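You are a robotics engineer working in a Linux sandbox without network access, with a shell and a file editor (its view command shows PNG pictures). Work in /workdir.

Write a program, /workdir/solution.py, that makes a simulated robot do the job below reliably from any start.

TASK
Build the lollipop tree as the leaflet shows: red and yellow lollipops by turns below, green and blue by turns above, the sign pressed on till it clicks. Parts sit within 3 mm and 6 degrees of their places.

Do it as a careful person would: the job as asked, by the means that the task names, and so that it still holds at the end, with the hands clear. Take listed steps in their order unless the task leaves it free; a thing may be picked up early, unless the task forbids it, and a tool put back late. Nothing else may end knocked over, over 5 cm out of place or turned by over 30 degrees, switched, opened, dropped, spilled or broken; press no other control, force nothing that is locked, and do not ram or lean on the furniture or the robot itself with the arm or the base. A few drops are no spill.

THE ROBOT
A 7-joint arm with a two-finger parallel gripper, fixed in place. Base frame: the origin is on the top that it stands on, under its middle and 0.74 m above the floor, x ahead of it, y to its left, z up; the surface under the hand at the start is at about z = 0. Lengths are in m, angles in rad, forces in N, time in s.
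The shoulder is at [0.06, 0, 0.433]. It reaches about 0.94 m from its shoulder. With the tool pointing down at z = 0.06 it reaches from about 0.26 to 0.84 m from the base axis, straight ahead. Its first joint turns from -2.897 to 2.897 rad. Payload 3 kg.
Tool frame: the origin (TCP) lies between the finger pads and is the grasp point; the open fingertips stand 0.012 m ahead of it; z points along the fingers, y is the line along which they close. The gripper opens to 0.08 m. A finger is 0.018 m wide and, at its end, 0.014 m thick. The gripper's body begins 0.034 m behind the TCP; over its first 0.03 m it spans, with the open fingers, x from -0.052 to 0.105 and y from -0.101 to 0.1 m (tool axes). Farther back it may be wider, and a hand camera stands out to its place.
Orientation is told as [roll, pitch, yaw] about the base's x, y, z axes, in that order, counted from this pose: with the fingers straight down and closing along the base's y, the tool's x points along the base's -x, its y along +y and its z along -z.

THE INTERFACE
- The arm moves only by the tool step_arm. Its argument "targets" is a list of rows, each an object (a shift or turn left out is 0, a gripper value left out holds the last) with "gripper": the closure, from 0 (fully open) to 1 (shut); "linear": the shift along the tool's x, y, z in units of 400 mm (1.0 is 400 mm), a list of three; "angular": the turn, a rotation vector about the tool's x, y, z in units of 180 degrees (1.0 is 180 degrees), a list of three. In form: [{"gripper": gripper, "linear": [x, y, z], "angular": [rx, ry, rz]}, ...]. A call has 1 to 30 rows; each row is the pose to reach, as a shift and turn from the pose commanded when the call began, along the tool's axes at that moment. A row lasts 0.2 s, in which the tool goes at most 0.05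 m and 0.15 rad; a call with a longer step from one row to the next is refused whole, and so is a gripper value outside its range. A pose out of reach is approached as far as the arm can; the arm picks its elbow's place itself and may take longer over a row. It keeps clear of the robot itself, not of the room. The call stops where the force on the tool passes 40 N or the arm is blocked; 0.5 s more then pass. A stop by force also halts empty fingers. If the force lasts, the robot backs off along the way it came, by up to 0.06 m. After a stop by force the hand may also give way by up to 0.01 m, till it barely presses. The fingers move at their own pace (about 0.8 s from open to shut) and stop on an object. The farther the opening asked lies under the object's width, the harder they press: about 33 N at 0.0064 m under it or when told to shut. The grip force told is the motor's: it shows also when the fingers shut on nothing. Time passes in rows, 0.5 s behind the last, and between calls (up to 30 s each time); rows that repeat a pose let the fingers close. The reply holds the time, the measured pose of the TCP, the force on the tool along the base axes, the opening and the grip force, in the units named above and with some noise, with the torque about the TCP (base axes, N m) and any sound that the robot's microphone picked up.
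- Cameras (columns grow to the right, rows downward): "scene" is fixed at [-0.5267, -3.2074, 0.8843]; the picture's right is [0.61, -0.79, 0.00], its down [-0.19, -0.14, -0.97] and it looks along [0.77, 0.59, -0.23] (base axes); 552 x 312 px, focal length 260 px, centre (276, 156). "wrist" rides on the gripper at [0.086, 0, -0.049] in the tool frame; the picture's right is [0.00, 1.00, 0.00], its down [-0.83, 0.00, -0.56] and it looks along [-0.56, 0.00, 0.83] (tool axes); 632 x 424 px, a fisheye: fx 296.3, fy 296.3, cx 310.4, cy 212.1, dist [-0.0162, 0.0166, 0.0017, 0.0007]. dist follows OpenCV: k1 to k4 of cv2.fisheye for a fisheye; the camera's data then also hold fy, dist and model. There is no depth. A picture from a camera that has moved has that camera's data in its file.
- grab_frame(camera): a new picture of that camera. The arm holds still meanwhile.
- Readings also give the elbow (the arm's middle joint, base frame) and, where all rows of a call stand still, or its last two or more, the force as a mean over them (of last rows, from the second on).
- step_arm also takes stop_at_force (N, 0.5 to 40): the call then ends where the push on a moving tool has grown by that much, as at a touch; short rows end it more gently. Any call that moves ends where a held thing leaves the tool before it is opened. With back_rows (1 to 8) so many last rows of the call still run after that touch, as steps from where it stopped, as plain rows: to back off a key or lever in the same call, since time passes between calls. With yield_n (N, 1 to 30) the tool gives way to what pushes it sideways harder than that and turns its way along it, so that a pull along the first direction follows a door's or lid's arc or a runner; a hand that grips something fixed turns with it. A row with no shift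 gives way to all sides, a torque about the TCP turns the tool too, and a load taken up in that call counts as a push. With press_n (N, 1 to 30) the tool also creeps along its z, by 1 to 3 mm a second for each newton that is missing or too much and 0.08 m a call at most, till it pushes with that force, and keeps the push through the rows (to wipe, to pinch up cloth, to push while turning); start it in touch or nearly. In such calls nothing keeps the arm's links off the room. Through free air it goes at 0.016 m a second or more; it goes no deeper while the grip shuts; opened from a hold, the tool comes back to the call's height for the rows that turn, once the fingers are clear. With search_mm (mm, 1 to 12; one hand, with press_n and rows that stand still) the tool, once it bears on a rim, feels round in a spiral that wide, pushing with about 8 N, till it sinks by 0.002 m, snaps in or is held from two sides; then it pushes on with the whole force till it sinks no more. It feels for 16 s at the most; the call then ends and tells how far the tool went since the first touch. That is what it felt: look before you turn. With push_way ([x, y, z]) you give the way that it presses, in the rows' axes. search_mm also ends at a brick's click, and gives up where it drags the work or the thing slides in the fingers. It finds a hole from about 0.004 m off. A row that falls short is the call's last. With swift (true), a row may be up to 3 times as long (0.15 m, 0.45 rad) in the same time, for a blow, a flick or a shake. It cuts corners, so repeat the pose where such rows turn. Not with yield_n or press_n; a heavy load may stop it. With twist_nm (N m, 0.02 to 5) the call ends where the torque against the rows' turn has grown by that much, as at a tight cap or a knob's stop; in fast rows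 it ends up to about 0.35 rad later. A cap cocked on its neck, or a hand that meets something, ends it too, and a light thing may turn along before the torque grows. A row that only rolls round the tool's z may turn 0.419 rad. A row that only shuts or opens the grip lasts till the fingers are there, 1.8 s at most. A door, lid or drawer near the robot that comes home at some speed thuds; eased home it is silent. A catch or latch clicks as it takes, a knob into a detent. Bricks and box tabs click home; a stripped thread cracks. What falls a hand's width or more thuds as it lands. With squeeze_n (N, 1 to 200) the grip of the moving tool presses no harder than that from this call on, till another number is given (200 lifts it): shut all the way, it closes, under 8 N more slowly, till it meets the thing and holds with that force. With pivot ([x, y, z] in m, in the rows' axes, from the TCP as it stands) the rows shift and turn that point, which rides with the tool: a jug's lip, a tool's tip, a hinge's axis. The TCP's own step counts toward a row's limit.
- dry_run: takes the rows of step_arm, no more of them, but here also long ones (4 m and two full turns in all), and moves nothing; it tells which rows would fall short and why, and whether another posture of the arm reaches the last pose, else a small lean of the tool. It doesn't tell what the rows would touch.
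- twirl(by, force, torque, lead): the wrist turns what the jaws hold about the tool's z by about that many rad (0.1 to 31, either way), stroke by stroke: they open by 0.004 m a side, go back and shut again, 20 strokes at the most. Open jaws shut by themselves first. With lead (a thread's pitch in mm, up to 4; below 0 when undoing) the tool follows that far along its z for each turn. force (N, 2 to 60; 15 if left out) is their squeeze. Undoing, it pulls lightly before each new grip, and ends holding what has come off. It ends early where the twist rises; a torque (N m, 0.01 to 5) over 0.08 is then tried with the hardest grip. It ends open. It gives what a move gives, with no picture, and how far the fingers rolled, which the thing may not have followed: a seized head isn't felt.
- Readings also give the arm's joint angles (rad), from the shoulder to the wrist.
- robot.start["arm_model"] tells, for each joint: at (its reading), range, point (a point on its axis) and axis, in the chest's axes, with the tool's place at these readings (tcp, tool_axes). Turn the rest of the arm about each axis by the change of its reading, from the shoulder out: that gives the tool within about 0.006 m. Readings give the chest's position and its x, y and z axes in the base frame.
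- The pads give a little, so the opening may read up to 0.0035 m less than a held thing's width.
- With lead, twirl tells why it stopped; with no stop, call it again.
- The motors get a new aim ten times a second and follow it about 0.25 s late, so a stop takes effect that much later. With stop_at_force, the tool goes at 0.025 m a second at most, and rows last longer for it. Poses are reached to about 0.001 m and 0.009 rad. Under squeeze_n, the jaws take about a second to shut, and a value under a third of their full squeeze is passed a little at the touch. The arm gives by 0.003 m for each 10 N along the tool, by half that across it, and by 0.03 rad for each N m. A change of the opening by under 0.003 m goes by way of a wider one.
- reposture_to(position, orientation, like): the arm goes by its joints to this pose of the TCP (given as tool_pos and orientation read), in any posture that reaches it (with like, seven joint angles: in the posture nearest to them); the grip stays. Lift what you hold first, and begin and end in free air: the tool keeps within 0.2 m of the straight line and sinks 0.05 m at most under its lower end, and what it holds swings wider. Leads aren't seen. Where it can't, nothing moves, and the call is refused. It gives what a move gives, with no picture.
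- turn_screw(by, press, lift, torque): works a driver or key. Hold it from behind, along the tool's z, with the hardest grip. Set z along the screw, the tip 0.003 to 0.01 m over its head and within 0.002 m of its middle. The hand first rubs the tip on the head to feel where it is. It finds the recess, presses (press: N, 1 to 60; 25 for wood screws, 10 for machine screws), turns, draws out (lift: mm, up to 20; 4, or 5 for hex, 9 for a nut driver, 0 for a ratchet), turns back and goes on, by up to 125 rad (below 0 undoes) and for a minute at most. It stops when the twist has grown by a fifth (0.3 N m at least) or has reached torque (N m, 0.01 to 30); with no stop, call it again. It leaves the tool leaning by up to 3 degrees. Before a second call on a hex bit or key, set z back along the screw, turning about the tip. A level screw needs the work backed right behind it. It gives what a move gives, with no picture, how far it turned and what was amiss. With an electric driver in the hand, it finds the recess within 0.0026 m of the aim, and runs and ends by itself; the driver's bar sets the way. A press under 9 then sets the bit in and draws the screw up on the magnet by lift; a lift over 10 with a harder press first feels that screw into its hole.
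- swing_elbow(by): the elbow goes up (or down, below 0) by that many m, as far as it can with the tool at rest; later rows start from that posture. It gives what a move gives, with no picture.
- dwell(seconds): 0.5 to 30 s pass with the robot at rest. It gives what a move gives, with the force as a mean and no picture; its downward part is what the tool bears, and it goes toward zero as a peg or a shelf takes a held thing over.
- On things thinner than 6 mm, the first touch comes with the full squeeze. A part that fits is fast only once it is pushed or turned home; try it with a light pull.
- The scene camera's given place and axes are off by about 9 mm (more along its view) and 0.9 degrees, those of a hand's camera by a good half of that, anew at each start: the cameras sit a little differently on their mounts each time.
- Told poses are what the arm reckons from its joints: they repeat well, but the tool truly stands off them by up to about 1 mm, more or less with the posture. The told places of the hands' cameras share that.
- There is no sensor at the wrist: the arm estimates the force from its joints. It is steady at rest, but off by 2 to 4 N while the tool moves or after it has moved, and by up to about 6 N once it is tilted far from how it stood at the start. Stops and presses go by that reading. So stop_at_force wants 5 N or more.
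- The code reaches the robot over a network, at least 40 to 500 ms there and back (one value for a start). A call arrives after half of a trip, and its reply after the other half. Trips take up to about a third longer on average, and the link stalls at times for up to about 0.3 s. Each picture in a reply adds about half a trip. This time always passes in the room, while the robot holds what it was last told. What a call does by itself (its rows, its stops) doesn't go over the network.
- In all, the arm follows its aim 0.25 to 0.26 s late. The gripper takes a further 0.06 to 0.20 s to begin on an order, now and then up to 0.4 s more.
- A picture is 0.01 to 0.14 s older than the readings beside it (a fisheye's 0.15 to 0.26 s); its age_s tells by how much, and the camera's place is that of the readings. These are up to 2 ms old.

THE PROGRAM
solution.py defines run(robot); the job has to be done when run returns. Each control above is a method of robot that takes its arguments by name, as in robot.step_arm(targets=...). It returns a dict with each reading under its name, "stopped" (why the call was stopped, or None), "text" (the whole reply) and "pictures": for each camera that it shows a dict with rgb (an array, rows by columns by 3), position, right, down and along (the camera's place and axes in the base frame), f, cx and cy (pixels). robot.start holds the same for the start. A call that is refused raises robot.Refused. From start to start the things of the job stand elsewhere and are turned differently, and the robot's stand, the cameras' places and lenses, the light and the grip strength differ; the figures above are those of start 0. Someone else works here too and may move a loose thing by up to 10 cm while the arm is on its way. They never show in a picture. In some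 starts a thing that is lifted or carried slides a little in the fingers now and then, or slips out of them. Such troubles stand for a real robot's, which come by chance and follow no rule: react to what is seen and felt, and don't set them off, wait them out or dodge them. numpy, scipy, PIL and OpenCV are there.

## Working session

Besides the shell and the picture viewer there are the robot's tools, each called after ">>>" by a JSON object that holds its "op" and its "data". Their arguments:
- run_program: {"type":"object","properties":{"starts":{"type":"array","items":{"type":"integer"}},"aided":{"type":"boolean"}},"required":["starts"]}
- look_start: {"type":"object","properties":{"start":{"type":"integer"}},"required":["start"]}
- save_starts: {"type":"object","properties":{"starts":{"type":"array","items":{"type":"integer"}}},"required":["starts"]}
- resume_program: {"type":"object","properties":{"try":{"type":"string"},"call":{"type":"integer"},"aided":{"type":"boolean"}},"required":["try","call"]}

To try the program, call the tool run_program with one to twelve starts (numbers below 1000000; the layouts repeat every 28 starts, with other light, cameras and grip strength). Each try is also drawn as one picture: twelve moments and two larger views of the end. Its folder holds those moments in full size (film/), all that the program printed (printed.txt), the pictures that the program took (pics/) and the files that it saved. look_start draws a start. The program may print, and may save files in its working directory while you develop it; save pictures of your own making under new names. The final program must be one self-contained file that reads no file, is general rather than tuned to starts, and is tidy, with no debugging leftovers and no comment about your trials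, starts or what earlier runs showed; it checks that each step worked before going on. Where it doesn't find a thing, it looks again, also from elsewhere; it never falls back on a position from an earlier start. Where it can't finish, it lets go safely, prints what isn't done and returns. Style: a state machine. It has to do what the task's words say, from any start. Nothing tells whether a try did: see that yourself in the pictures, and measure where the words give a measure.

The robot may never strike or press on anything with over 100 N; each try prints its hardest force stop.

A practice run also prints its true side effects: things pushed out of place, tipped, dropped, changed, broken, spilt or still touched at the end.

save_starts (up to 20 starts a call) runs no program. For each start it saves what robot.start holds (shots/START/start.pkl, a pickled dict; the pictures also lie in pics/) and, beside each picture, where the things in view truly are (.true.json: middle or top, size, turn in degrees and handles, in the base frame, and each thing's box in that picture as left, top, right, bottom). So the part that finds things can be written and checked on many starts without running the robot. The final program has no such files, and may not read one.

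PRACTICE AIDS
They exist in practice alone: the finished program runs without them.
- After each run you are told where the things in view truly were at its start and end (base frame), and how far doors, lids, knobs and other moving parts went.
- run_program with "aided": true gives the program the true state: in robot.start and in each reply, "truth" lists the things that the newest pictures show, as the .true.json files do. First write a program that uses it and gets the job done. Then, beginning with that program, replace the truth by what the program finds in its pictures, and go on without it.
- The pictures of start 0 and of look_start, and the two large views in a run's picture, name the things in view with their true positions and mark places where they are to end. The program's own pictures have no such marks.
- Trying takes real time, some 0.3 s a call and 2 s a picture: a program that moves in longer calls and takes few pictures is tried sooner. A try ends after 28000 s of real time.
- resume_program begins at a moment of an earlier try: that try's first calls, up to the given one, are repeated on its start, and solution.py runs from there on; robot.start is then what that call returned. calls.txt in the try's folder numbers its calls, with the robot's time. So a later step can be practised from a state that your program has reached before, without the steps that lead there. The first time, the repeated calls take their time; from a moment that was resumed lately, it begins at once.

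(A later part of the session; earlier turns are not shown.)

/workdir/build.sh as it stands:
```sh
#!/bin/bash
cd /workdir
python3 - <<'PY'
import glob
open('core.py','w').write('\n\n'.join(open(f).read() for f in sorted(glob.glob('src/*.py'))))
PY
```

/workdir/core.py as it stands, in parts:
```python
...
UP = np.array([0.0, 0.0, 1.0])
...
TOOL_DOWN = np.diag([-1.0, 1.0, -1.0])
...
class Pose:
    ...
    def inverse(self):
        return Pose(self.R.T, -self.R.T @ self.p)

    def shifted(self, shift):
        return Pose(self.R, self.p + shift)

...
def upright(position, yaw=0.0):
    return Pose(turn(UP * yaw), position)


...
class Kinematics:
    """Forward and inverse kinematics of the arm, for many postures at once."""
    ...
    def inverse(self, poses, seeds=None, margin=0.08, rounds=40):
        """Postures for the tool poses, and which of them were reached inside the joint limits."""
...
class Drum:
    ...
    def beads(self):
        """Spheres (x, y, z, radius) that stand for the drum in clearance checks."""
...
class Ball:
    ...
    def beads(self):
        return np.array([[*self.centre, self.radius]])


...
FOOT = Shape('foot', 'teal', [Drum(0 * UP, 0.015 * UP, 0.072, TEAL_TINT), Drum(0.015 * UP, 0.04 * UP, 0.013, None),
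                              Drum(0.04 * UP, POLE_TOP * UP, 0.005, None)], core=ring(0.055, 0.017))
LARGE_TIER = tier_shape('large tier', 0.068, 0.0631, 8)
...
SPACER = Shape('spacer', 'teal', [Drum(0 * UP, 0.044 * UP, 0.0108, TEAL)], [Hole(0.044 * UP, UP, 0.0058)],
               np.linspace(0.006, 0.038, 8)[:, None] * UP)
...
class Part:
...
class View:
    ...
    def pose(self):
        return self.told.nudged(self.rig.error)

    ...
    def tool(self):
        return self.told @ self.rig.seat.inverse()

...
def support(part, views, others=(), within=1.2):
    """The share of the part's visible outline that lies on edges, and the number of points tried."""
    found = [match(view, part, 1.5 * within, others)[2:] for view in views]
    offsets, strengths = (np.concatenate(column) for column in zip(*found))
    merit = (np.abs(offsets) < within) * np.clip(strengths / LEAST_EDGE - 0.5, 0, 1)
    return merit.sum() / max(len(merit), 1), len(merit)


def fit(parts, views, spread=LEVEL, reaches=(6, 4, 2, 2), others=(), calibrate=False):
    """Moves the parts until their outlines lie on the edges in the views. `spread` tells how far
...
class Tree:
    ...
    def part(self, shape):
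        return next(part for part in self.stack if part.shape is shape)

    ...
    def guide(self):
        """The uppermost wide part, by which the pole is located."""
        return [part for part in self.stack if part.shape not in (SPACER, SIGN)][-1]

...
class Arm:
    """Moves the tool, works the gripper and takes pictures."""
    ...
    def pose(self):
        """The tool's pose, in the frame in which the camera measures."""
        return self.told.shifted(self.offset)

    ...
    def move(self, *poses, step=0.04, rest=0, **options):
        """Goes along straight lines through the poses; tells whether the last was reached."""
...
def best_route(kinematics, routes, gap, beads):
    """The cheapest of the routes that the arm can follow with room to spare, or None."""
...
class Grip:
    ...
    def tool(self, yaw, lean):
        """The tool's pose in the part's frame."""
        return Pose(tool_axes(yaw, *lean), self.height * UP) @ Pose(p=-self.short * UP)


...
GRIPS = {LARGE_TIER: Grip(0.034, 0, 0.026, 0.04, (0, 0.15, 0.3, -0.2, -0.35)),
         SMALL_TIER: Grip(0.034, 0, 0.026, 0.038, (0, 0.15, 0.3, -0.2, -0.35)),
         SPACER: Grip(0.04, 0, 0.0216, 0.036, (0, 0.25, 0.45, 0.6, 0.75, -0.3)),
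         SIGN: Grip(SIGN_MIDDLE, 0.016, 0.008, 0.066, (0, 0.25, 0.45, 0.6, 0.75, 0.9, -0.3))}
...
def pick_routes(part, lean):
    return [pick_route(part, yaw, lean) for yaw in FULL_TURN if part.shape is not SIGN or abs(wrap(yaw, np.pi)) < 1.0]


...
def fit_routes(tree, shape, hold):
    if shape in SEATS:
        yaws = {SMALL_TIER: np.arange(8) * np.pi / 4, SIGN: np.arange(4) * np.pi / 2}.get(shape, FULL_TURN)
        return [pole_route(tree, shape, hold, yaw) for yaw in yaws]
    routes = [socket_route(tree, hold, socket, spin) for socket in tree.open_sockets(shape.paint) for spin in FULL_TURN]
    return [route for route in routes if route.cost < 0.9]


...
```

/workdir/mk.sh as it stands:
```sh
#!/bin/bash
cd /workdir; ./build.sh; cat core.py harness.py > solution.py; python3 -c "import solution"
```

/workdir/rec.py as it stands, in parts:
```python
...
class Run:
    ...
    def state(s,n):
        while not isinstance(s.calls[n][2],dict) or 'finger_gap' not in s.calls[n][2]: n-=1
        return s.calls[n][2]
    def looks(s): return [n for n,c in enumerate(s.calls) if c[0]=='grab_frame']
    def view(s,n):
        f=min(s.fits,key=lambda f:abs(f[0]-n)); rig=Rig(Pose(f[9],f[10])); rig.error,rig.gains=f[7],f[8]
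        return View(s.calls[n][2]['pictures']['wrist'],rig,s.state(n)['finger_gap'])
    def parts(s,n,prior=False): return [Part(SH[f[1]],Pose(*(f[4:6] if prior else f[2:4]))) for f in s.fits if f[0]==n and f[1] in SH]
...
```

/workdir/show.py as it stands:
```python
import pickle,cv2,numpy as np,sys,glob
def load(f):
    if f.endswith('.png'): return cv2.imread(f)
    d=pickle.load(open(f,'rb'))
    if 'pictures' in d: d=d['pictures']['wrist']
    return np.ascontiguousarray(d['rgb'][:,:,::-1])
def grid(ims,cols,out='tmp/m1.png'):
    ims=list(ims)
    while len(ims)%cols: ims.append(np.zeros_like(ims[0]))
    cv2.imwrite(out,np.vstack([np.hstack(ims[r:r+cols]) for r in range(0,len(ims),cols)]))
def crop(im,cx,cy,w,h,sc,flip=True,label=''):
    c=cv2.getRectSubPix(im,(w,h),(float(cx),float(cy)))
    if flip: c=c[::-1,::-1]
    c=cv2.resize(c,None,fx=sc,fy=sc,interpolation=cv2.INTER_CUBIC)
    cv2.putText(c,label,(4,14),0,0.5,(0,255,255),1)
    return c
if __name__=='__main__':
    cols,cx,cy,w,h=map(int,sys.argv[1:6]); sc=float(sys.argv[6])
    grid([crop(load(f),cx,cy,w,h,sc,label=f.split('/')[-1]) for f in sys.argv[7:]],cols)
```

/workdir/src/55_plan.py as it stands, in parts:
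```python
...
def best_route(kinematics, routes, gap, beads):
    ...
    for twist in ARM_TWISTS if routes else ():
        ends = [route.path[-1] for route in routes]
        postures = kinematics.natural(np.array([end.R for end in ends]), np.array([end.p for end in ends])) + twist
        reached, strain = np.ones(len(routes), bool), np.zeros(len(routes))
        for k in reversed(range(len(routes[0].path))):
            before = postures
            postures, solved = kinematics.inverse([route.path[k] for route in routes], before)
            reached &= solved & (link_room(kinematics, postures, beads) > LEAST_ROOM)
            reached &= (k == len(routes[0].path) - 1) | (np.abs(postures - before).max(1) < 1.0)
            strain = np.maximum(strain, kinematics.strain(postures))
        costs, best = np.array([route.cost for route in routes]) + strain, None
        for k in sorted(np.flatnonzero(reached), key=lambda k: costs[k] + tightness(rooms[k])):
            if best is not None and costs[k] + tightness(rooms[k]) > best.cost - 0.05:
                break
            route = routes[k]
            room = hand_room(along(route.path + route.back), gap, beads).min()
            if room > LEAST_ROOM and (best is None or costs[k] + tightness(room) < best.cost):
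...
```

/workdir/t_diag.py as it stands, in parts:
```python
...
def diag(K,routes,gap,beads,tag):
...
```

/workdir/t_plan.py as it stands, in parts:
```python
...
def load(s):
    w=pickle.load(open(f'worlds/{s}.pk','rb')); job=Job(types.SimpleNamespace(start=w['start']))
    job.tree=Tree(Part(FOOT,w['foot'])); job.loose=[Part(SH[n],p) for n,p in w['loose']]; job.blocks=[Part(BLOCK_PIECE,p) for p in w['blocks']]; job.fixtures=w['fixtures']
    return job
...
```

View /workdir/start0/pics/000_wrist.png

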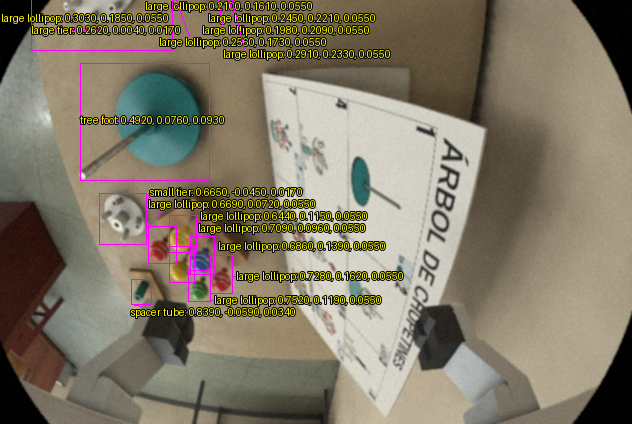

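```bash
cd /workdir; ./build.sh; cat dev.py | head -40; cat > t_d2.py <<'E'
from t_diag import *
job=load(int(sys.argv[1])); K=job.arm.kinematics
job.part=[p for p in job.loose if p.shape is LARGE_TIER][0]; g=GRIPS[LARGE_TIER]; print(job.part.pose.p, job.tree.guide.pose.p)
for lean in g.leans:
    diag(K,pick_routes(job.part,lean),g.opening,np.vstack([job.beads(),job.part.beads()]),lean)
    hold=g.tool(0.0,lean).inverse()
    diag(K,fit_routes(job.tree,LARGE_TIER,hold),g.opening,job.beads(pole=False),'   home')
E
for s in 0 6; do OMP_NUM_THREADS=1 python3 t_d2.py $s; done
```

```text
import pickle,glob,json,numpy as np,cv2
import show
def truth_of(s):
    T={}
    for f in sorted(glob.glob(f'data/s{s}/*.pkl')):
        for t in pickle.load(open(f,'rb')).get('truth',[]): T[(t['name'],tuple(t['centre']))]=t
    return list(T.values())
STARTS=[0,1,3,6,10,11,15,18,21,27]
from core import *
def tool_of(d): return Pose(Rotation.from_euler('xyz',d['orientation']).as_matrix()@TOOL_DOWN,d['tool_pos'])
def load_views(pattern,rig=None):
    ds=[pickle.load(open(f,'rb')) for f in sorted(glob.glob(pattern))]
    if rig is None:
        seats=[tool_of(d).inverse()@told_pose(d['pictures']['wrist']) for d in ds]
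        rig=Rig(Pose(Rotation.from_matrix([s.R for s in seats]).mean().as_matrix(),np.mean([s.p for s in seats],0)))
    vs=[View(d['pictures']['wrist'],rig,d['finger_gap']) for d in ds]
    for v,d in zip(vs,ds): v.d=d
    return vs
def draw(v,parts,others=(),sc=2,size=None):
    im=cv2.resize(v.rgb[:,:,::-1].astype(np.uint8),None,fx=sc,fy=sc,interpolation=cv2.INTER_CUBIC); allp=[]
    for p in parts:
        pts,n,off,s=match(v,p,2,others)
        for q,x,st in zip(v.project(pts),off,s):
            cv2.circle(im,tuple(np.round(q*sc+(sc-1)/2).astype(int)),1 if sc>2 else 0,(0,255,0) if abs(x)<1 and st>5 else (0,0,255) if st>5 else (255,0,255),-1); allp.append(q)
    if size:
        c=(np.max(allp,0)+np.min(allp,0))/2*sc if allp else v.centre*sc
        return show.crop(im,c[0],c[1],size,size,1)
    return np.ascontiguousarray(im[::-1,::-1])
[0.26 0.   0.  ] [ 0.49  0.08 -0.  ]
(0, 0.0) n 36 room 8 max 1.00 | k3 ik 0 link 0 | k2 ik 0 link 0 | k1 ik 0 link 0 | k0 ik 0 link 0 []
   home n 36 room 36 max 1.00 | k3 ik 36 link 36 [0.17 0.3  0.   2.58 0.   0.26 0.17] | k2 ik 36 link 36 | k1 ik 36 link 36 | k0 ik 36 link 36 [1. 1. 1. 1. 1. 1. 1. 1. 1. 1. 1. 1. 1. 1. 1. 1. 1. 1. 1. 1. 1. 1. 1. 1. 1. 1. 1. 1. 1. 1. 1. 1. 1. 1. 1. 1.]
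(0.15, 0.0) n 36 room 8 max 1.00 | k3 ik 8 link 8 [-0.32  0.72  0.33  2.96  0.44 -0.4  -3.2 ] | k2 ik 5 link 5 | k1 ik 4 link 4 | k0 ik 0 link 0 []
   home n 36 room 36 max 1.00 | k3 ik 36 link 36 [ 0.26  0.31 -0.08  2.66 -0.06  0.03  0.24] | k2 ik 36 link 36 | k1 ik 36 link 36 | k0 ik 36 link 36 [1. 1. 1. 1. 1. 1. 1. 1. 1. 1. 1. 1. 1. 1. 1. 1. 1. 1. 1. 1. 1. 1. 1. 1. 1. 1. 1. 1. 1. 1. 1. 1. 1. 1. 1. 1.]
(-0.2, 0.0) n 36 room 7 max 1.00 | k3 ik 1 link 1 [-0.46  0.72  0.37  2.96  0.38 -0.36  0.24] | k2 ik 1 link 1 | k1 ik 1 link 1 | k0 ik 0 link 0 []
   home n 36 room 36 max 1.00 | k3 ik 36 link 36 [0.15 0.34 0.01 2.45 0.05 0.56 0.12] | k2 ik 36 link 36 | k1 ik 36 link 36 | k0 ik 36 link 36 [1. 1. 1. 1. 1. 1. 1. 1. 1. 1. 1. 1. 1. 1. 1. 1. 1. 1. 1. 1. 1. 1. 1. 1. 1. 1. 1. 1. 1. 1. 1. 1. 1. 1. 1. 1.]
(0.3, 0.0) n 36 room 9 max 1.00 | k3 ik 9 link 9 [-0.35  0.64  0.16  2.93 -0.06 -0.15 -2.71] | k2 ik 9 link 9 | k1 ik 0 link 0 | k0 ik 0 link 0 []
   home n 36 room 36 max 1.00 | k3 ik 36 link 36 [ 0.35  0.35 -0.12  2.72  0.14 -0.22  0.1 ] | k2 ik 36 link 36 | k1 ik 35 link 35 | k0 ik 35 link 35 [1. 1. 1. 1. 1. 1. 1. 1. 1. 1. 1. 1. 1. 1. 1. 1. 1. 1. 1. 1. 1. 1. 1. 1. 1. 1. 1. 1. 1. 1. 1. 1. 1. 1. 1.]
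(-0.35, 0.0) n 36 room 14 max 1.00 | k3 ik 9 link 9 [-0.39  0.63  0.2   2.91 -0.03 -0.07  0.38] | k2 ik 9 link 9 | k1 ik 4 link 4 | k0 ik 4 link 4 [0.95 0.97 0.96 0.93]
   home n 36 room 36 max 1.00 | k3 ik 36 link 36 [0.14 0.39 0.01 2.34 0.07 0.76 0.1 ] | k2 ik 36 link 36 | k1 ik 36 link 36 | k0 ik 36 link 36 [1. 1. 1. 1. 1. 1. 1. 1. 1. 1. 1. 1. 1. 1. 1. 1. 1. 1. 1. 1. 1. 1. 1. 1. 1. 1. 1. 1. 1. 1. 1. 1. 1. 1. 1. 1.]
[0.22 0.18 0.  ] [ 0.34  0.43 -0.  ]
(0, 0.0) n 36 room 0 max -0.47 | k3 ik 0 link 0 | k2 ik 0 link 0 | k1 ik 0 link 0 | k0 ik 0 link 0 []
   home n 36 room 36 max 1.00 | k3 ik 36 link 36 [0.99 0.43 0.   2.32 0.   0.38 0.99] | k2 ik 36 link 36 | k1 ik 36 link 36 | k0 ik 36 link 36 [1. 1. 1. 1. 1. 1. 1. 1. 1. 1. 1. 1. 1. 1. 1. 1. 1. 1. 1. 1. 1. 1. 1. 1. 1. 1. 1. 1. 1. 1. 1. 1. 1. 1. 1. 1.]
(0.15, 0.0) n 36 room 0 max -0.11 | k3 ik 0 link 0 | k2 ik 0 link 0 | k1 ik 0 link 0 | k0 ik 0 link 0 []
   home n 36 room 36 max 1.00 | k3 ik 36 link 36 [ 1.12  0.43 -0.13  2.37 -0.27  0.28  1.27] | k2 ik 36 link 36 | k1 ik 36 link 36 | k0 ik 36 link 36 [1. 1. 1. 1. 1. 1. 1. 1. 1. 1. 1. 1. 1. 1. 1. 1. 1. 1. 1. 1. 1. 1. 1. 1. 1. 1. 1. 1. 1. 1. 1. 1. 1. 1. 1. 1.]
(-0.2, 0.0) n 36 room 0 max -0.26 | k3 ik 0 link 0 | k2 ik 0 link 0 | k1 ik 0 link 0 | k0 ik 0 link 0 []
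   home n 36 room 36 max 1.00 | k3 ik 36 link 36 [0.9  0.46 0.07 2.24 0.25 0.58 0.74] | k2 ik 36 link 36 | k1 ik 36 link 36 | k0 ik 36 link 36 [1. 1. 1. 1. 1. 1. 1. 1. 1. 1. 1. 1. 1. 1. 1. 1. 1. 1. 1. 1. 1. 1. 1. 1. 1. 1. 1. 1. 1. 1. 1. 1. 1. 1. 1. 1.]
(0.3, 0.0) n 36 room 3 max 0.37 | k3 ik 3 link 3 [ 0.38  0.64  0.24  2.86 -0.03 -0.08 -2.59] | k2 ik 3 link 3 | k1 ik 3 link 3 | k0 ik 3 link 3 [0.35 0.37 0.25]
   home n 36 room 36 max 1.00 | k3 ik 36 link 36 [ 1.27  0.44 -0.28  2.37 -0.64  0.23  1.64] | k2 ik 36 link 36 | k1 ik 36 link 36 | k0 ik 36 link 36 [1. 1. 1. 1. 1. 1. 1. 1. 1. 1. 1. 1. 1. 1. 1. 1. 1. 1. 1. 1. 1. 1. 1. 1. 1. 1. 1. 1. 1. 1. 1. 1. 1. 1. 1. 1.]
(-0.35, 0.0) n 36 room 0 max 0.25 | k3 ik 0 link 0 | k2 ik 0 link 0 | k1 ik 0 link 0 | k0 ik 0 link 0 []
   home n 36 room 36 max 1.00 | k3 ik 36 link 36 [0.85 0.5  0.08 2.16 0.36 0.74 0.63] | k2 ik 36 link 36 | k1 ik 36 link 36 | k0 ik 36 link 36 [1. 1. 1. 1. 1. 1. 1. 1. 1. 1. 1. 1. 1. 1. 1. 1. 1. 1. 1. 1. 1. 1. 1. 1. 1. 1. 1. 1. 1. 1. 1. 1. 1. 1. 1. 1.]
```

```bash
cd /workdir; cat >> t_d2.py <<'E'
for lean in g.leans:
    r=best_route(K,pick_routes(job.part,lean),g.opening,np.vstack([job.beads(),job.part.beads()]))
    h=best_route(K,fit_routes(job.tree,LARGE_TIER,g.tool(0.0,lean).inverse()),g.opening,job.beads(pole=False))
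    print(lean, r and (r.cost,r.posture), h and h.cost)
E
for s in 0 6; do OMP_NUM_THREADS=1 python3 t_d2.py $s | tail -5; done; python3 - <<'E'
import pickle,numpy as np
w=pickle.load(open('/workdir/worlds/0.pk','rb')); print(w['start']['arm_model'])
E
```

```text
(0, 0.0) None 2.9272197199722333e-10
(0.15, 0.0) None 1.8290330634281117e-08
(-0.2, 0.0) None 3.6005210170325916e-08
(0.3, 0.0) None 3.9270032146422374e-08
(-0.35, 0.0) None 6.077400579393603e-08
(0, 0.0) None 3.897087552551265e-10
(0.15, 0.0) None 1.357243720873842e-05
(-0.2, 0.0) None 2.0039368818396992e-05
(0.3, 0.0) None 3.191947894050958e-05
(-0.35, 0.0) None 3.748103715344818e-05
{'at': [0.6086, -0.00367, 0.01222, 2.30733, 0.0, 0.83706, 0.62081], 'range': [[-2.86234, 2.86234], [-1.72788, 1.72788], [-2.86234, 2.86234], [0.10472, 3.03687], [-2.86234, 2.86234], [-0.57596, 3.12414], [-3.64774, 2.07694]], 'point': [[0.06, 0.0, 0.0], [0.06, 0.0, 0.0], [0.0591, -0.0007, 0.316], [0.1262, 0.0473, 0.3163], [0.4032, 0.2454, 0.1207], [0.4032, 0.2454, 0.1207], [0.4749, 0.2966, 0.0138]], 'axis': [[0.0, 0.0, 1.0], [-0.5717, 0.8205, 0.0], [-0.003, -0.0021, 1.0], [-0.5816, 0.8135, 0.0], [0.6046, 0.4322, -0.6691], [-0.5816, 0.8134, -0.0001], [0.0007, 0.0004, -1.0]], 'slides': [False, False, False, False, False, False, False], 'tcp': [0.475, 0.2967, -0.0862], 'tool_axes': [[-1.0, 0.0001, -0.0007], [0.0001, 1.0, 0.0004], [0.0007, 0.0004, -1.0]]}
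```

```bash
cd /workdir; sed -i 's/(np.abs(postures - before).max(1) < 1.0)/(np.abs(postures - before).max(1) < 1.7)/' src/55_plan.py; ./mk.sh; (OMP_NUM_THREADS=1 python3 t_plan.py 0 6 11 27 > tmp/plan1.txt 2>&1 &)
```

```text
(no output)
```

>>> {"op": "run_program", "data": {"starts": [2]}}

```text
start 2: the program ran to its end; ended at 181 s after 151 calls; force stops 0; side effects: lt spacer is still touched; picture: runs/013_start2/film.png
truly, at the start (base frame, m): tree foot middle [0.531, -0.127, 0.093], turned 154.0 degrees; large lollipop middle [0.638, -0.536, 0.055], turned 105.0 degrees; large lollipop middle [0.28, 0.022, 0.055], turned -174.0 degrees; large lollipop middle [0.577, -0.502, 0.055], turned -175.0 degrees; large lollipop middle [0.291, -0.045, 0.055], turned -94.0 degrees; large lollipop middle [0.212, 0.009, 0.055], turned -54.0 degrees; large lollipop middle [0.613, -0.443, 0.055], turned -55.0 degrees; large lollipop middle [0.32, -0.004, 0.055], turned 26.0 degrees; large lollipop middle [0.589, -0.549, 0.055], turned 25.0 degrees; large tier middle [0.725, -0.277, 0.017], turned 163.0 degrees; large lollipop middle [0.24, 0.051, 0.055], turned 146.0 degrees; large lollipop middle [0.625, -0.491, 0.055], turned 145.0 degrees; large lollipop middle [0.565, -0.456, 0.055], turned -175.0 degrees; large lollipop middle [0.252, -0.018, 0.055], turned -94.0 degrees; small tier middle [0.47, 0.032, 0.017], turned 135.0 degrees; spacer tube middle [0.36, 0.082, 0.034], turned 114.0 degrees
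truly, at the end (base frame, m): tree foot middle [0.531, -0.127, 0.093], turned 154.0 degrees; large lollipop middle [0.638, -0.536, 0.055], turned 105.0 degrees; large lollipop middle [0.28, 0.022, 0.055], turned -174.0 degrees; large lollipop middle [0.577, -0.502, 0.055], turned -175.0 degrees; large lollipop middle [0.291, -0.045, 0.055], turned -94.0 degrees; large lollipop middle [0.212, 0.009, 0.055], turned -54.0 degrees; large lollipop middle [0.613, -0.443, 0.055], turned -55.0 degrees; large lollipop middle [0.32, -0.004, 0.055], turned 26.0 degrees; large lollipop middle [0.589, -0.549, 0.055], turned 25.0 degrees; large tier middle [0.531, -0.127, 0.057], turned -36.0 degrees; large lollipop middle [0.24, 0.051, 0.055], turned 146.0 degrees; large lollipop middle [0.625, -0.491, 0.055], turned 145.0 degrees; large lollipop middle [0.565, -0.456, 0.055], turned -175.0 degrees; large lollipop middle [0.252, -0.018, 0.055], turned -94.0 degrees; small tier middle [0.47, 0.032, 0.017], turned 135.0 degrees; spacer tube middle [0.531, -0.127, 0.382], turned 103.0 degrees
insert short 0.0007 None []
insert short 0.0705 stopped in row 4: the force on the tool changed by as much as was asked; the commanded pose now lies on the row's line, as far along as the tool got []
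The part did not go in.
insert short 0.0708 stopped in row 4: the force on the tool changed by as much as was asked; the commanded pose now lies on the row's line, as far along as the tool got []
The part did not go in.
insert short 0.0711 stopped in row 4: the force on the tool changed by as much as was asked; the commanded pose now lies on the row's line, as far along as the tool got []
The part did not go in.
insert short 0.0715 stopped in row 3: the force on the tool changed by as much as was asked; the commanded pose now lies on the row's line, as far along as the tool got []
The part did not go in.
insert short 0.071 stopped in row 4: the force on the tool changed by as much as was asked; the commanded pose now lies on the row's line, as far along as the tool got []
The part did not go in.
insert short 0.071 stopped in row 4: the force on the tool changed by as much as was asked; the commanded pose now lies on the row's line, as far along as the tool got []
The part did not go in.
insert short 0.07 stopped in row 4: the force on the tool changed by as much as was asked; the commanded pose now lies on the row's line, as far along as the tool got []
The part did not go in.
insert short 0.0707 stopped in row 4: the force on the tool changed by as much as was asked; the commanded pose now lies on the row's line, as far along as the tool got []
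The part did not go in.
calls 151 clock 181.0 real 271
```

```bash
cd /workdir; cat tmp/plan1.txt; head -90 runs/013_start2/log.txt | cut -c1-220
```

```text
No part to go on with was found within reach.
0 49s FAIL large tier 0.0/0.0<0.25,0.0> 0.0/0.0 0.3/0.0<0.6,0.0> 1.8/0.0<-0.2,0> 2.1/0.1<-0.38,0> 1.3/0.0<0.2,0> 0.5/0.1<0.4,0> 0.3/0.3<-0.2,0> 0.1/0.2<-0.2,0> 0.4/1.0<-0.38,0> 0.0/0.3<-0.38,0> 1.0/0.1<0.4,0> 0.3/0.0<0.4,0> 0.0/0.6<-0.2,0> 0.0/0.2
No part to go on with was found within reach.
6 21s 2.3/0.0<0.3,0.0> 0.2/0.0 0.0/0.0 0.0/0.0<0.45,0.0> 1.8/0.0<0.2,0> 1.1/0.0<0.2,0> 0.5/0.0<-0.2,0> 0.3/0.0<-0.2,0> 0.0/0.2 0.0/0.2 0.3/0.1<-0.2,0> FAIL red lollipop [('red', array([0.53, 0.7 ])), ('green', array([0.04, 0.37])), ('green', array([0.57, 0.67])), ('blue', array([0.06, 0.31])), ('blue', array([0.5 , 0.67]))][('(l 2.0)', 'red'), ('(s 0.0)', 'green'), ('(s 2.0)', 'green'), ('(s 1.0)', 'blue'), ('(s 3.0)', 'blue')]
No part to go on with was found within reach.
11 21s 1.6/0.0<-0.2,0.0> 0.0/0.0<0.25,0.0> 0.0/0.0 0.4/0.0<0.6,0.0> 1.6/0.0<0.2,0> 0.8/0.0<0.6,0> 0.1/0.1 0.0/0.0 0.2/0.2<-0.2,0> 0.2/1.0<-0.2,0> FAIL red lollipop [('red', array([0.2 , 0.12])), ('yellow', array([0.19, 0.17])), ('green', array([0.29, 0.18])), ('green', array([0.81, 0.06])), ('blue', array([0.24, 0.13])), ('blue', array([0.78, 0.12]))][('(l 6.0)', 'red'), ('(l 1.0)', 'yellow'), ('(s 1.0)', 'green'), ('(s 3.0)', 'green'), ('(s 0.0)', 'blue'), ('(s 2.0)', 'blue')]
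27 37s 1.6/0.0<-0.2,0.0> 0.0/0.0<0.25,0.0> 0.0/0.0 0.4/0.0<0.75,0.0> 2.5/0.0<0.4,0> 1.6/0.0<-0.2,0> 0.9/0.1<-0.2,0> 0.5/0.0<-0.2,0> 0.3/0.2<-0.2,0> 0.2/0.1<-0.2,0> 0.2/1.2<-0.2,0> 0.0/0.4<-0.2,0> 1.2/0.2<-0.2,0> 0.2/0.4<-0.2,0> 0.0/0.4<-0.2,0> 0.0/0.2
[0] t=0 seek_foot 
[2] t=1 survey 
   loose [('large ', [726.1, -276.4, 0.0]), ('spacer', [359.6, 83.0, 12.0]), ('small ', [469.9, 33.4, 0.0]), ('sign', [330.1, 147.3, 12.0]), ('red lo', [319.7, -1.9, 89.0]), ('red lo', [577.8, -501.5, 89.0]), ('red lo', 
[27] t=29 choose 
   route large tier [726.1, -276.4, 0.0] (5.93 (0.0 0.0)) 0.0 [-0.39  0.58 -0.    1.32 -0.    1.24 -0.53] 0.2s
[27] t=29 approach large tier
   fit@31 large tier score 0.99 shift [-0.6, -0.1, 0.0] turn [-0.0, -0.0, 0.0]
   fit@33 large tier score 0.76 shift [0.7, 1.1, 0.0] turn [0.0, -0.0, -0.3]
[33] t=53 grasp large tier
[37] t=59 carry large tier
   fit@38 large tier score 0.79 shift [-0.4, 0.1, 1.7] turn [0.1, 0.2, 1.7]
   route large tier [726.2, -275.2, 117.9] 3.32 0.0 [-0.26 -0.14 -0.    2.32  0.    0.96 -3.19] 10.1s
[40] t=66 align large tier
   fit@42 large tier score 0.62 shift [0.0, 0.0, -0.0] turn [0.1, 0.0, -0.0]
   fit@42 foot score 1.00 shift [0.8, -0.0, 0.0] turn [-0.0, 0.0, 0.0]
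   fit@44 large tier score 0.73 shift [-0.0, 0.0, -0.2] turn [-0.1, 0.0, -0.0]
   fit@44 foot score 1.00 shift [-0.5, -0.2, 0.0] turn [-0.0, 0.0, -0.0]
   fit@46 large tier score 0.76 shift [0.0, -0.0, 0.1] turn [-0.0, -0.0, -0.0]
   fit@46 foot score 1.00 shift [-0.4, -0.0, 0.0] turn [0.0, 0.0, -0.1]
[46] t=71 insert large tier
[48] t=76 release large tier
[52] t=79 choose 
   route spacer [359.6, 83.0, 12.0] (3.14 (0.45 0.0)) 0.44 [ 0.22 -0.29 -0.01  2.42  0.09  1.45 -2.96] 0.7s
[52] t=79 approach spacer
   fit@57 spacer score 1.00 shift [0.5, -0.5, -0.0] turn [0.0, 0.0, -0.0]
   fit@59 spacer score 0.93 shift [-1.1, -0.4, 0.0] turn [0.0, 0.0, 0.0]
[59] t=88 grasp spacer
[63] t=95 carry spacer
   fit@64 spacer score 0.99 shift [1.1, 0.7, 1.2] turn [-0.5, 1.7, 0.0]
   route spacer [359.1, 82.0, 121.6] 2.79 0.0 [-0.26  0.1  -0.    1.98 -0.02  1.48 -3.21] 8.0s
[66] t=100 align spacer
   fit@68 spacer score 1.00 shift [-0.5, 0.1, -0.1] turn [1.5, 0.4, 0.0]
   fit@68 large tier score 0.99 shift [1.5, 0.7, 0.0] turn [0.0, 0.0, -0.0]
   fit@70 spacer score 0.95 shift [-0.8, 0.1, -0.3] turn [-0.7, 1.8, 0.0]
   fit@70 large tier score 0.98 shift [-0.4, -0.2, 0.1] turn [-0.0, -0.0, 0.1]
   fit@72 spacer score 0.95 shift [1.0, -0.4, 0.3] turn [-1.1, -1.7, 0.0]
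   fit@72 large tier score 0.95 shift [0.0, -0.3, 0.3] turn [-0.0, -0.1, 0.0]
[72] t=105 insert spacer
   call 74 step_arm stopped: stopped in row 4: the force on the tool changed by as much as was asked; the commanded pose now lies on the row's line, as far along as the tool got heard: None [-1.5, -0.9, 1.2]
   SETBACK The part did not go in. | None
[75] t=109 align spacer
   fit@77 spacer score 1.00 shift [-0.4, 0.3, -0.1] turn [1.6, 0.3, 0.0]
   fit@77 large tier score 0.99 shift [0.5, 0.6, 0.0] turn [0.0, 0.0, -0.2]
   fit@79 spacer score 0.94 shift [-0.6, 0.1, -0.2] turn [-0.5, 1.3, 0.0]
   fit@79 large tier score 0.98 shift [-0.6, -0.1, 0.1] turn [-0.0, -0.0, 0.2]
   fit@81 spacer score 0.94 shift [0.9, -0.4, 0.3] turn [-1.0, -1.5, 0.0]
   fit@81 large tier score 0.96 shift [-0.2, -0.5, 0.3] turn [-0.0, -0.1, -0.0]
   fit@83 spacer score 0.95 shift [-0.0, 0.1, -0.0] turn [0.1, 0.3, 0.0]
   fit@83 large tier score 0.96 shift [-0.0, 0.1, 0.3] turn [-0.0, -0.1, 0.0]
[83] t=116 insert spacer
   call 85 step_arm stopped: stopped in row 4: the force on the tool changed by as much as was asked; the commanded pose now lies on the row's line, as far along as the tool got heard: None [-1.8, -1.3, 1.3]
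   SETBACK The part did not go in. | None
[86] t=119 align spacer
   fit@88 spacer score 1.00 shift [-0.3, 0.2, -0.0] turn [1.6, -0.1, 0.0]
   fit@88 large tier score 0.99 shift [0.4, 0.8, 0.0] turn [0.0, 0.0, -0.1]
   fit@90 spacer score 0.94 shift [-0.6, 0.1, -0.2] turn [-0.6, 1.3, 0.0]
   fit@90 large tier score 0.97 shift [-0.4, -0.8, 0.1] turn [-0.0, -0.0, 0.0]
   fit@92 spacer score 0.97 shift [0.7, -0.3, 0.2] turn [-0.9, -1.1, 0.0]
   fit@92 large tier score 0.97 shift [0.1, 0.1, 0.2] turn [-0.0, -0.1, -0.0]
   fit@94 spacer score 0.95 shift [0.3, -0.1, 0.1] turn [-0.1, -0.5, 0.0]
   fit@94 large tier score 0.95 shift [-0.1, -0.1, 0.3] turn [-0.0, -0.1, 0.0]
[94] t=126 insert spacer
   call 96 step_arm stopped: stopped in row 4: the force on the tool changed by as much as was asked; the commanded pose now lies on the row's line, as far along as the tool got heard: None [-1.8, -0.5, 0.4]
   SETBACK The part did not go in. | None
[97] t=129 align spacer
   fit@99 spacer score 1.00 shift [-0.4, 0.3, -0.0] turn [1.6, 0.2, 0.0]
   fit@99 large tier score 0.99 shift [0.7, 0.5, 0.0] turn [0.0, 0.0, -0.2]
   fit@101 spacer score 0.97 shift [-0.6, 0.1, -0.2] turn [-0.6, 1.3, 0.0]
   fit@101 large tier score 0.99 shift [-0.5, -0.2, 0.1] turn [-0.0, -0.1, 0.2]
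   fit@103 spacer score 0.97 shift [0.7, -0.3, 0.2] turn [-0.9, -0.9, 0.0]
   fit@103 large tier score 0.96 shift [-0.2, -0.4, 0.2] turn [-0.0, -0.1, -0.0]
   fit@105 spacer score 0.93 shift [0.2, -0.1, 0.0] turn [-0.0, -0.4, 0.0]
   fit@105 large tier score 0.93 shift [0.1, 0.0, 0.2] turn [-0.0, -0.1, -0.0]
[105] t=136 insert spacer
   call 107 step_arm stopped: stopped in row 3: the force on the tool changed by as much as was asked; the commanded pose now lies on the row's line, as far along as the tool got heard: None [-1.1, -0.5, 0.1]
   SETBACK The part did not go in. | None
[108] t=139 align spacer
   fit@110 spacer score 1.00 shift [0.4, -0.0, 0.2] turn [1.2, -1.2, -0.0]
   fit@110 large tier score 0.98 shift [0.6, 0.4, 0.0] turn [0.0, 0.0, -0.1]
   fit@112 spacer score 0.96 shift [-0.8, 0.5, -0.4] turn [0.3, 2.5, 0.0]
   fit@112 large tier score 0.98 shift [-0.5, 0.1, 0.1] turn [-0.0, -0.1, 0.2]
   fit@114 spacer score 0.95 shift [0.4, -0.5, 0.2] turn [-1.6, -1.3, -0.0]
   fit@114 large tier score 0.93 shift [-0.3, -0.4, 0.3] turn [-0.0, -0.1, 0.0]
   fit@116 spacer score 0.94 shift [-0.2, 0.1, -0.1] turn [0.2, 0.3, 0.0]
   fit@116 large tier score 0.95 shift [0.3, -0.1, 0.3] turn [-0.0, -0.1, -0.1]
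[116] t=146 insert spacer
   call 118 step_arm stopped: stopped in row 4: the force on the tool changed by as much as was asked; the commanded pose now lies on the row's line, as far along as the tool got heard: None [-1.2, -1.0, 0.3]
   SETBACK The part did not go in. | None
[119] t=150 align spacer
   fit@121 spacer score 1.00 shift [-0.3, 0.2, -0.0] turn [1.4, -0.0, 0.0]
```

```bash
cd /workdir; python3 rec.py 013 2 2 150,130,330,250 72r 72 70 83; python3 - <<'E'
from rec import *
R=Run('013')
for n in range(71,77):
    c=R.calls[n]
    if c[0]!='grab_frame': print(n,c[0],len(c[1].get('targets',[])),c[2]['text'][:700])
E
```

```text
71 step_arm 3 clock: 105.3
tool_pos: [0.529, -0.1259, 0.2317]
orientation: [0.0, -0.38, 2.953]
contact_force: [-1.0, 0.7, 1.7]
moment: [-0.05, -0.15, 0.21]
finger_gap: 0.02
grip_force: 33.0
joint angles: [-0.255, 0.321, 0.0, 2.152, -0.03, 1.049, -3.189]
elbow: [0.2322, -0.045, 0.7069]
joints allow a turn about the tool's z of: [5.934, -0.524]
chest position: [0.0002, 0.0001, 0.4331]
chest axes: [[1.0, 0.0, 0.0], [0.0, 1.0, 0.0], [0.0, 0.0, 1.0]]
73 step_arm 1 clock: 106.5
tool_pos: [0.5295, -0.126, 0.2319]
orientation: [-0.021, -0.407, 2.971]
contact_force: [-1.7, 0.1, 0.8]
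moment: [-0.01, -0.21, 0.19]
finger_gap: 0.02
grip_force: 32.9
joint angles: [-0.262, 0.337, 0.005, 2.126, -0.017, 1.086, -3.213]
elbow: [0.2359, -0.0472, 0.7041]
joints allow a turn about the tool's z of: [5.934, -0.524]
chest position: [0.0002, 0.0001, 0.4331]
chest axes: [[1.0, 0.0, 0.0], [0.0, 1.0, 0.0], [0.0, 0.0, 1.0]]
74 step_arm 16 clock: 108.0
tool_pos: [0.5293, -0.1265, 0.2226]
orientation: [-0.019, -0.407, 2.971]
contact_force: [-1.5, -0.9, 1.2]
moment: [0.12, -0.06, 0.04]
finger_gap: 0.02
grip_force: 33.0
joint angles: [-0.264, 0.354, 0.005, 2.129, -0.019, 1.066, -3.211]
elbow: [0.241, -0.0481, 0.7009]
joints allow a turn about the tool's z of: [5.934, -0.524]
chest position: [0.0002, 0.0001, 0.4331]
chest axes: [[1.0, 0.0, 0.0], [0.0, 1.0, 0.0], [0.0, 0.0, 1.0]]
stopped in row 4: the force on the tool changed by as much as was asked; the commanded pose now lies on the row's line, as far along as the tool got
75 step_arm 1 clock: 108.8
tool_pos: [0.5303, -0.1262, 0.2326]
orientation: [-0.023, -0.415, 2.963]
contact_force: [-1.3, 0.4, 0.1]
moment: [-0.06, -0.16, 0.05]
finger_gap: 0.02
grip_force: 32.6
joint angles: [-0.265, 0.34, 0.007, 2.117, -0.012, 1.1, -3.208]
elbow: [0.2368, -0.0478, 0.703]
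joints allow a turn about the tool's z of: [5.934, -0.524]
chest position: [0.0002, 0.0001, 0.4331]
chest axes: [[1.0, 0.0, 0.0], [0.0, 1.0, 0.0], [0.0, 0.0, 1.0]]
76 step_arm 6 clock: 110.7
tool_pos: [0.5295, -0.1261, 0.3993]
orientation: [-0.023, -0.41, 2.973]
contact_force: [-0.8, -1.2, 1.0]
moment: [0.07, -0.01, -0.07]
finger_gap: 0.02
grip_force: 32.9
joint angles: [-0.272, 0.096, 0.014, 1.984, -0.014, 1.471, -3.22]
elbow: [0.1691, -0.0292, 0.74]
joints allow a turn about the tool's z of: [5.236, -0.349]
chest position: [0.0002, 0.0001, 0.4331]
chest axes: [[1.0, 0.0, 0.0], [0.0, 1.0, 0.0], [0.0, 0.0, 1.0]]
```

View /workdir/tmp/m1.png

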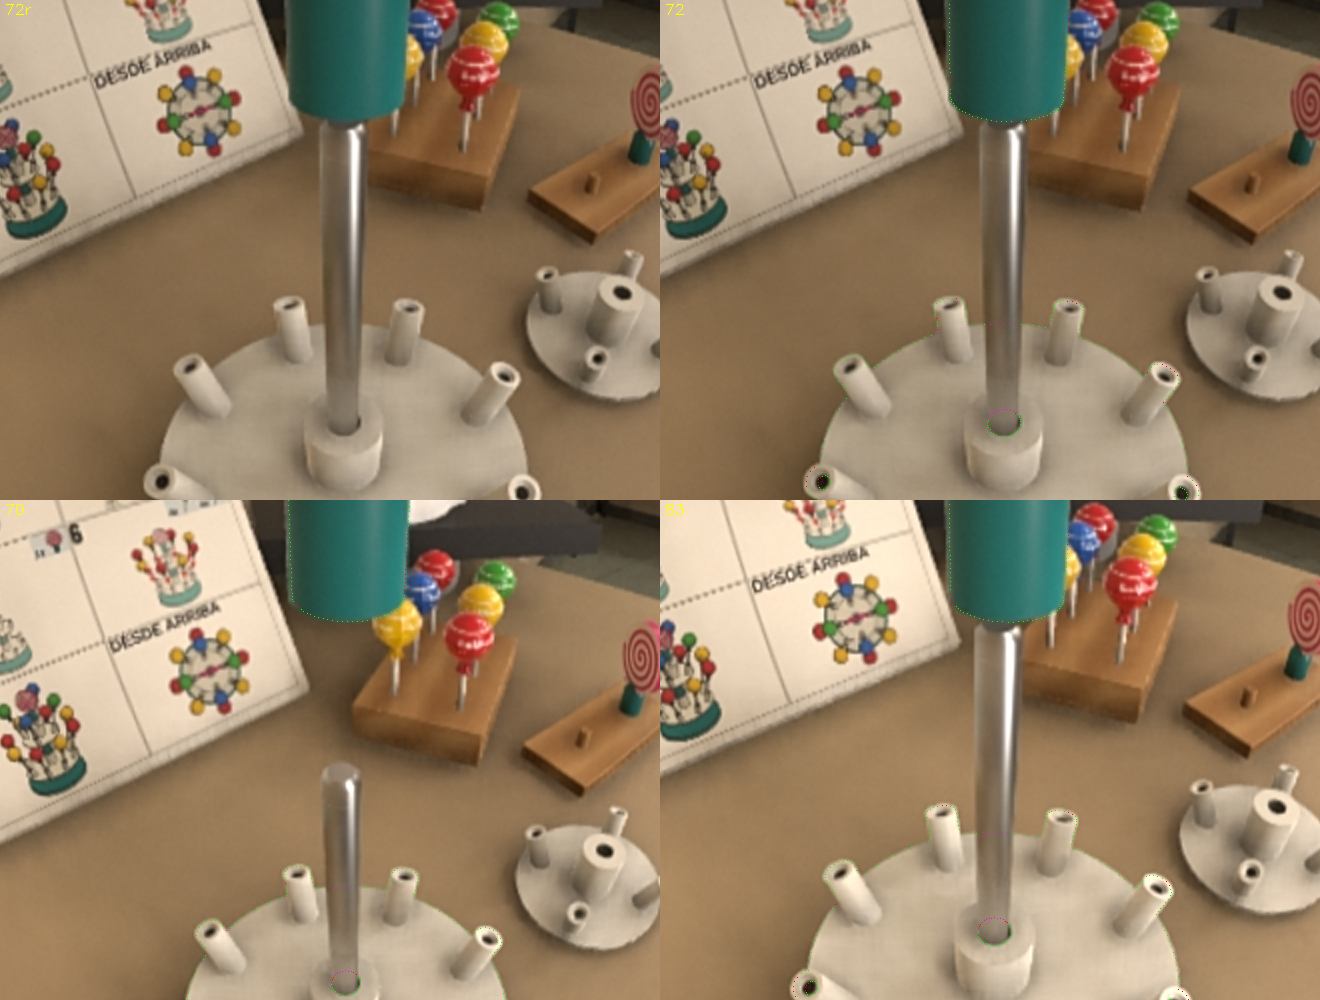

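```bash
cd /workdir; cat > t_a.py <<'E'
from rec import *
R=Run('013'); mm=lambda p:np.round(np.array(p)*1000,2)
FREE=np.array([0.005,0.005,0.005,2e-4,2e-4,0.1])
def V(ns):
    vs=[R.view(n) for n in ns]
    for v in vs: v.rig=vs[0].rig
    return vs
print('err',mm(R.view(72).rig.error))
sv=R.looks()[1:9]
foot=Part(FOOT,upright((0.531,-0.127,0),0)); fit([foot],V(sv),FREE); print('foot survey',mm(foot.pose.p))
for n in sv+[42,44,46]:
    f=Part(FOOT,foot.pose); held=[p for p in R.parts(n) if p.shape is LARGE_TIER]; fit([f],V([n]),FREE,others=held); print('  foot',n,mm(f.pose.p),support(f,V([n]),held))
L=[p for p in R.parts(72) if p.shape is LARGE_TIER][0]
for ns in ([52],[68],[70],[72],[83],[68,70,72]):
    f=Part(LARGE_TIER,L.pose); held=[p for p in R.parts(ns[-1]) if p.shape is SPACER]+[foot]; fit([f],V(ns),FREE,others=held); g=Part(LARGE_TIER,f.pose); fit([g],V(ns),FREE+[0,0,0,.02,.02,0],others=held); print('  L',ns,mm(f.pose.p),mm(g.pose.p),mm(g.pose.axis))
S=R.parts(59)[0]
for ns in (sv,[57],[59],[57,59]):
    f=Part(SPACER,S.pose); fit([f],V(ns),FREE); g=Part(SPACER,S.pose); fit([g],V(ns)); print('  spacer',ns,mm(f.pose.p),mm(g.pose.p))
print(R.state(60)['tool_pos'],R.state(61)['tool_pos'])
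for n in (59,64,68,70,72,79,81,83):
    v=R.view(n); p=[p for p in R.parts(n) if p.shape is SPACER][0]; q=[p for p in R.parts(n,True) if p.shape is SPACER][0]
    h=v.tool.inverse()@p.pose; print(n,'hold',mm(h.p),mm(h.axis),'prior',mm((v.tool.inverse()@q.pose).p),'world',mm(p.pose.p))
E
python3 t_a.py
```

```text
err [ 1.6  -2.46 -4.81  4.76 -2.92 -3.01]
foot survey [ 530.75 -125.8    -0.65]
  foot 6 [ 530.17 -126.33   -2.22] (np.float64(1.0), 113)
  foot 9 [ 531.1  -125.55   -0.21] (np.float64(1.0), 166)
  foot 12 [ 530.36 -125.99   -0.01] (np.float64(1.0), 167)
  foot 15 [ 531.13 -125.57   -1.73] (np.float64(1.0), 113)
  foot 18 [ 530.95 -124.93   -2.03] (np.float64(1.0), 112)
  foot 21 [ 530.59 -125.99   -0.34] (np.float64(1.0), 165)
  foot 24 [ 531.02 -125.94   -0.06] (np.float64(1.0), 164)
  foot 27 [ 530.39 -125.64   -1.96] (np.float64(1.0), 113)
  foot 42 [ 531.54 -125.85    1.47] (np.float64(1.0), 83)
  foot 44 [ 531.   -126.01    1.61] (np.float64(1.0), 88)
  foot 46 [ 530.48 -126.07    2.17] (np.float64(1.0), 82)
  L [52] [ 531.24 -125.89   41.08] [ 531.28 -125.88   41.19] [ -2.93   3.67 999.99]
  L [68] [ 532.6  -125.42   41.09] [ 532.88 -125.46   41.77] [ -9.48   6.1  999.94]
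  L [70] [ 532.27 -125.76   41.27] [ 532.44 -125.8    41.51] [ -4.19  -1.25 999.99]
  L [72] [ 532.14 -125.99   41.48] [ 532.25 -126.     41.57] [ -4.02  -0.74 999.99]
  L [83] [ 531.99 -126.     41.55] [ 532.12 -126.01   41.66] [ -4.15  -0.82 999.99]
  L [68, 70, 72] [ 532.28 -125.88   41.43] [ 532.44 -125.9    41.64] [ -5.44  -0.9  999.98]
  spacer [6, 9, 12, 15, 18, 21, 24, 27] [359.53  83.08  11.78] [359.62  83.01  12.01]
  spacer [57] [359.48  82.48  11.09] [360.11  82.48  12.01]
  spacer [59] [360.67  82.07  13.29] [359.    82.13  12.01]
  spacer [57, 59] [360.72  82.15  13.31] [359.92  82.18  12.01]
[0.3597, 0.0823, 0.0523] [0.3594, 0.0822, 0.0521]
59 hold [16.15  0.76 70.79] [-436.67   -0.69 -899.62] prior [17.14  0.4  70.31] world [359.    82.13  12.01]
64 hold [17.13  0.12 35.  ] [-405.83  -15.   -913.82] prior [16.68  0.86 36.51] world [359.1   82.02 121.55]
68 hold [16.72  0.06 35.25] [-399.92   11.24 -916.48] prior [17.13  0.12 35.  ] world [ 530.59 -127.19  360.18]
70 hold [16.1   0.08 35.8 ] [-371.36   -0.76 -928.49] prior [16.72  0.06 35.25] world [ 532.06 -124.95  233.36]
72 hold [16.95  0.31 35.17] [-398.81  -19.23 -916.83] prior [16.1   0.08 35.8 ] world [ 532.18 -126.23  192.9 ]
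79 hold [16.1   0.08 35.8 ] [-372.98   -0.68 -927.84] prior [16.54  0.07 35.4 ] world [ 531.15 -125.85  232.78]
81 hold [16.94  0.3  35.18] [-397.01  -18.99 -917.62] prior [16.1   0.08 35.8 ] world [ 532.89 -125.99  193.04]
83 hold [16.93  0.24 35.21] [-392.83  -17.92 -919.44] prior [16.94  0.3  35.18] world [ 531.17 -125.23  192.93]
```

```bash
cd /workdir; sed -n 70,78p runs/013_start2/calls.txt | cut -c1-200; cat > exp_head.py <<'E'
def P(tag,r):
    t=r['text'].split('\n'); keep=[l for l in t if not l.startswith(('joint','elbow','chest','moment'))]
    print(tag,' | '.join(keep)[:600])
E
cat core.py exp_head.py > solution.py; cat >> solution.py <<'E'
def run(robot):
    P('start',robot.start)
    st=robot.start
    R=Rotation.from_euler('xyz', st['orientation']).as_matrix() @ TOOL_DOWN
    way=(R.T@-UP).tolist()
    r=robot.step_arm(targets=[{}]*5,press_n=8,search_mm=4,push_way=way); P('search',r)
    robot.grab_frame(camera='wrist')
E
```

```text
70 103.9 s grab_frame
71 105.3 s step_arm
72 105.5 s grab_frame
73 106.5 s step_arm
74 108.0 s step_arm
75 108.8 s step_arm
76 110.7 s step_arm
77 110.8 s grab_frame
78 112.7 s step_arm
```

>>> {"op": "resume_program", "data": {"try": "013_start2", "call": 74}}

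```text
start 2: the program ran to its end; ended at 133 s after 2 calls; force stops 0; side effects: lt spacer is still touched; lt foot is still touched; picture: runs/014_start2/film.png
truly, at the start (base frame, m): tree foot middle [0.531, -0.127, 0.093], turned 154.0 degrees; large lollipop middle [0.638, -0.536, 0.055], turned 105.0 degrees; large lollipop middle [0.28, 0.022, 0.055], turned -174.0 degrees; large lollipop middle [0.577, -0.502, 0.055], turned -175.0 degrees; large lollipop middle [0.291, -0.045, 0.055], turned -94.0 degrees; large lollipop middle [0.212, 0.009, 0.055], turned -54.0 degrees; large lollipop middle [0.613, -0.443, 0.055], turned -55.0 degrees; large lollipop middle [0.32, -0.004, 0.055], turned 26.0 degrees; large lollipop middle [0.589, -0.549, 0.055], turned 25.0 degrees; large tier middle [0.725, -0.277, 0.017], turned 163.0 degrees; large lollipop middle [0.24, 0.051, 0.055], turned 146.0 degrees; large lollipop middle [0.625, -0.491, 0.055], turned 145.0 degrees; large lollipop middle [0.565, -0.456, 0.055], turned -175.0 degrees; large lollipop middle [0.252, -0.018, 0.055], turned -94.0 degrees; small tier middle [0.47, 0.032, 0.017], turned 135.0 degrees; spacer tube middle [0.36, 0.082, 0.034], turned 114.0 degrees
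truly, at the end (base frame, m): tree foot middle [0.533, -0.129, 0.095], turned 153.0 degrees; large lollipop middle [0.638, -0.536, 0.055], turned 105.0 degrees; large lollipop middle [0.28, 0.022, 0.055], turned -174.0 degrees; large lollipop middle [0.577, -0.502, 0.055], turned -175.0 degrees; large lollipop middle [0.291, -0.045, 0.055], turned -94.0 degrees; large lollipop middle [0.212, 0.009, 0.055], turned -54.0 degrees; large lollipop middle [0.613, -0.443, 0.055], turned -55.0 degrees; large lollipop middle [0.32, -0.004, 0.055], turned 26.0 degrees; large lollipop middle [0.589, -0.549, 0.055], turned 25.0 degrees; large tier middle [0.534, -0.129, 0.059], turned -36.0 degrees; large lollipop middle [0.24, 0.051, 0.055], turned 146.0 degrees; large lollipop middle [0.625, -0.491, 0.055], turned 145.0 degrees; large lollipop middle [0.565, -0.456, 0.055], turned -175.0 degrees; large lollipop middle [0.252, -0.018, 0.055], turned -94.0 degrees; small tier middle [0.47, 0.032, 0.017], turned 135.0 degrees; spacer tube middle [0.531, -0.131, 0.133], turned 103.0 degrees
start clock: 108.0 | tool_pos: [0.5293, -0.1267, 0.2227] | orientation: [-0.019, -0.407, 2.97] | contact_force: [-1.5, -0.9, 1.2] | finger_gap: 0.02 | grip_force: 32.6 | stopped in row 4: the force on the tool changed by as much as was asked; the commanded pose now lies on the row's line, as far along as the tool got
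search clock: 132.6 | tool_pos: [0.5299, -0.1308, 0.1512] | orientation: [-0.028, -0.4, 2.967] | contact_force: [7.6, 4.2, 7.3] | mean force: [-1.8, -0.48, 6.58] | finger_gap: 0.02 | grip_force: 32.6 | the tool went since the first touch: [0.0009, -0.0044, 0.0016]
```

```bash
cd /workdir; cat >> exp_head.py <<'E'
def F(arm,tag,r=None):
    r=arm.last; print(tag,np.round(arm.told.p*1000,1),r['contact_force'],r.get('mean force'),(r['stopped'] or '')[:18],r.get('heard') or '')
_note=Arm.note
def note(self,r): _note(self,r); self.last=r
Arm.note=note
def make_arm(robot):
    robot.start.setdefault('pictures',{})
    if 'wrist' not in robot.start['pictures']: robot.start['pictures']=robot.grab_frame(camera='wrist')['pictures']
    if 'arm_model' not in robot.start:
        Kinematics.__init__=lambda s,st:None
    return Arm(robot)
E
cat core.py exp_head.py > solution.py; cat >> solution.py <<'E'
def run(robot):
    arm=make_arm(robot); e=arm.pose
    for dx,dy in ((-2,0),(-1,0),(0,0),(1,0),(2,0),(0,1),(0,-1)):
        s=e.shifted(np.array([dx,dy,0])/1000)
        arm.move(s,rest=1)
        arm.move(s.shifted(-0.02*UP),step=0.002,stop_at_force=6); F(arm,(dx,dy))
        arm.move(s)
E
```

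```text
(no output)
```

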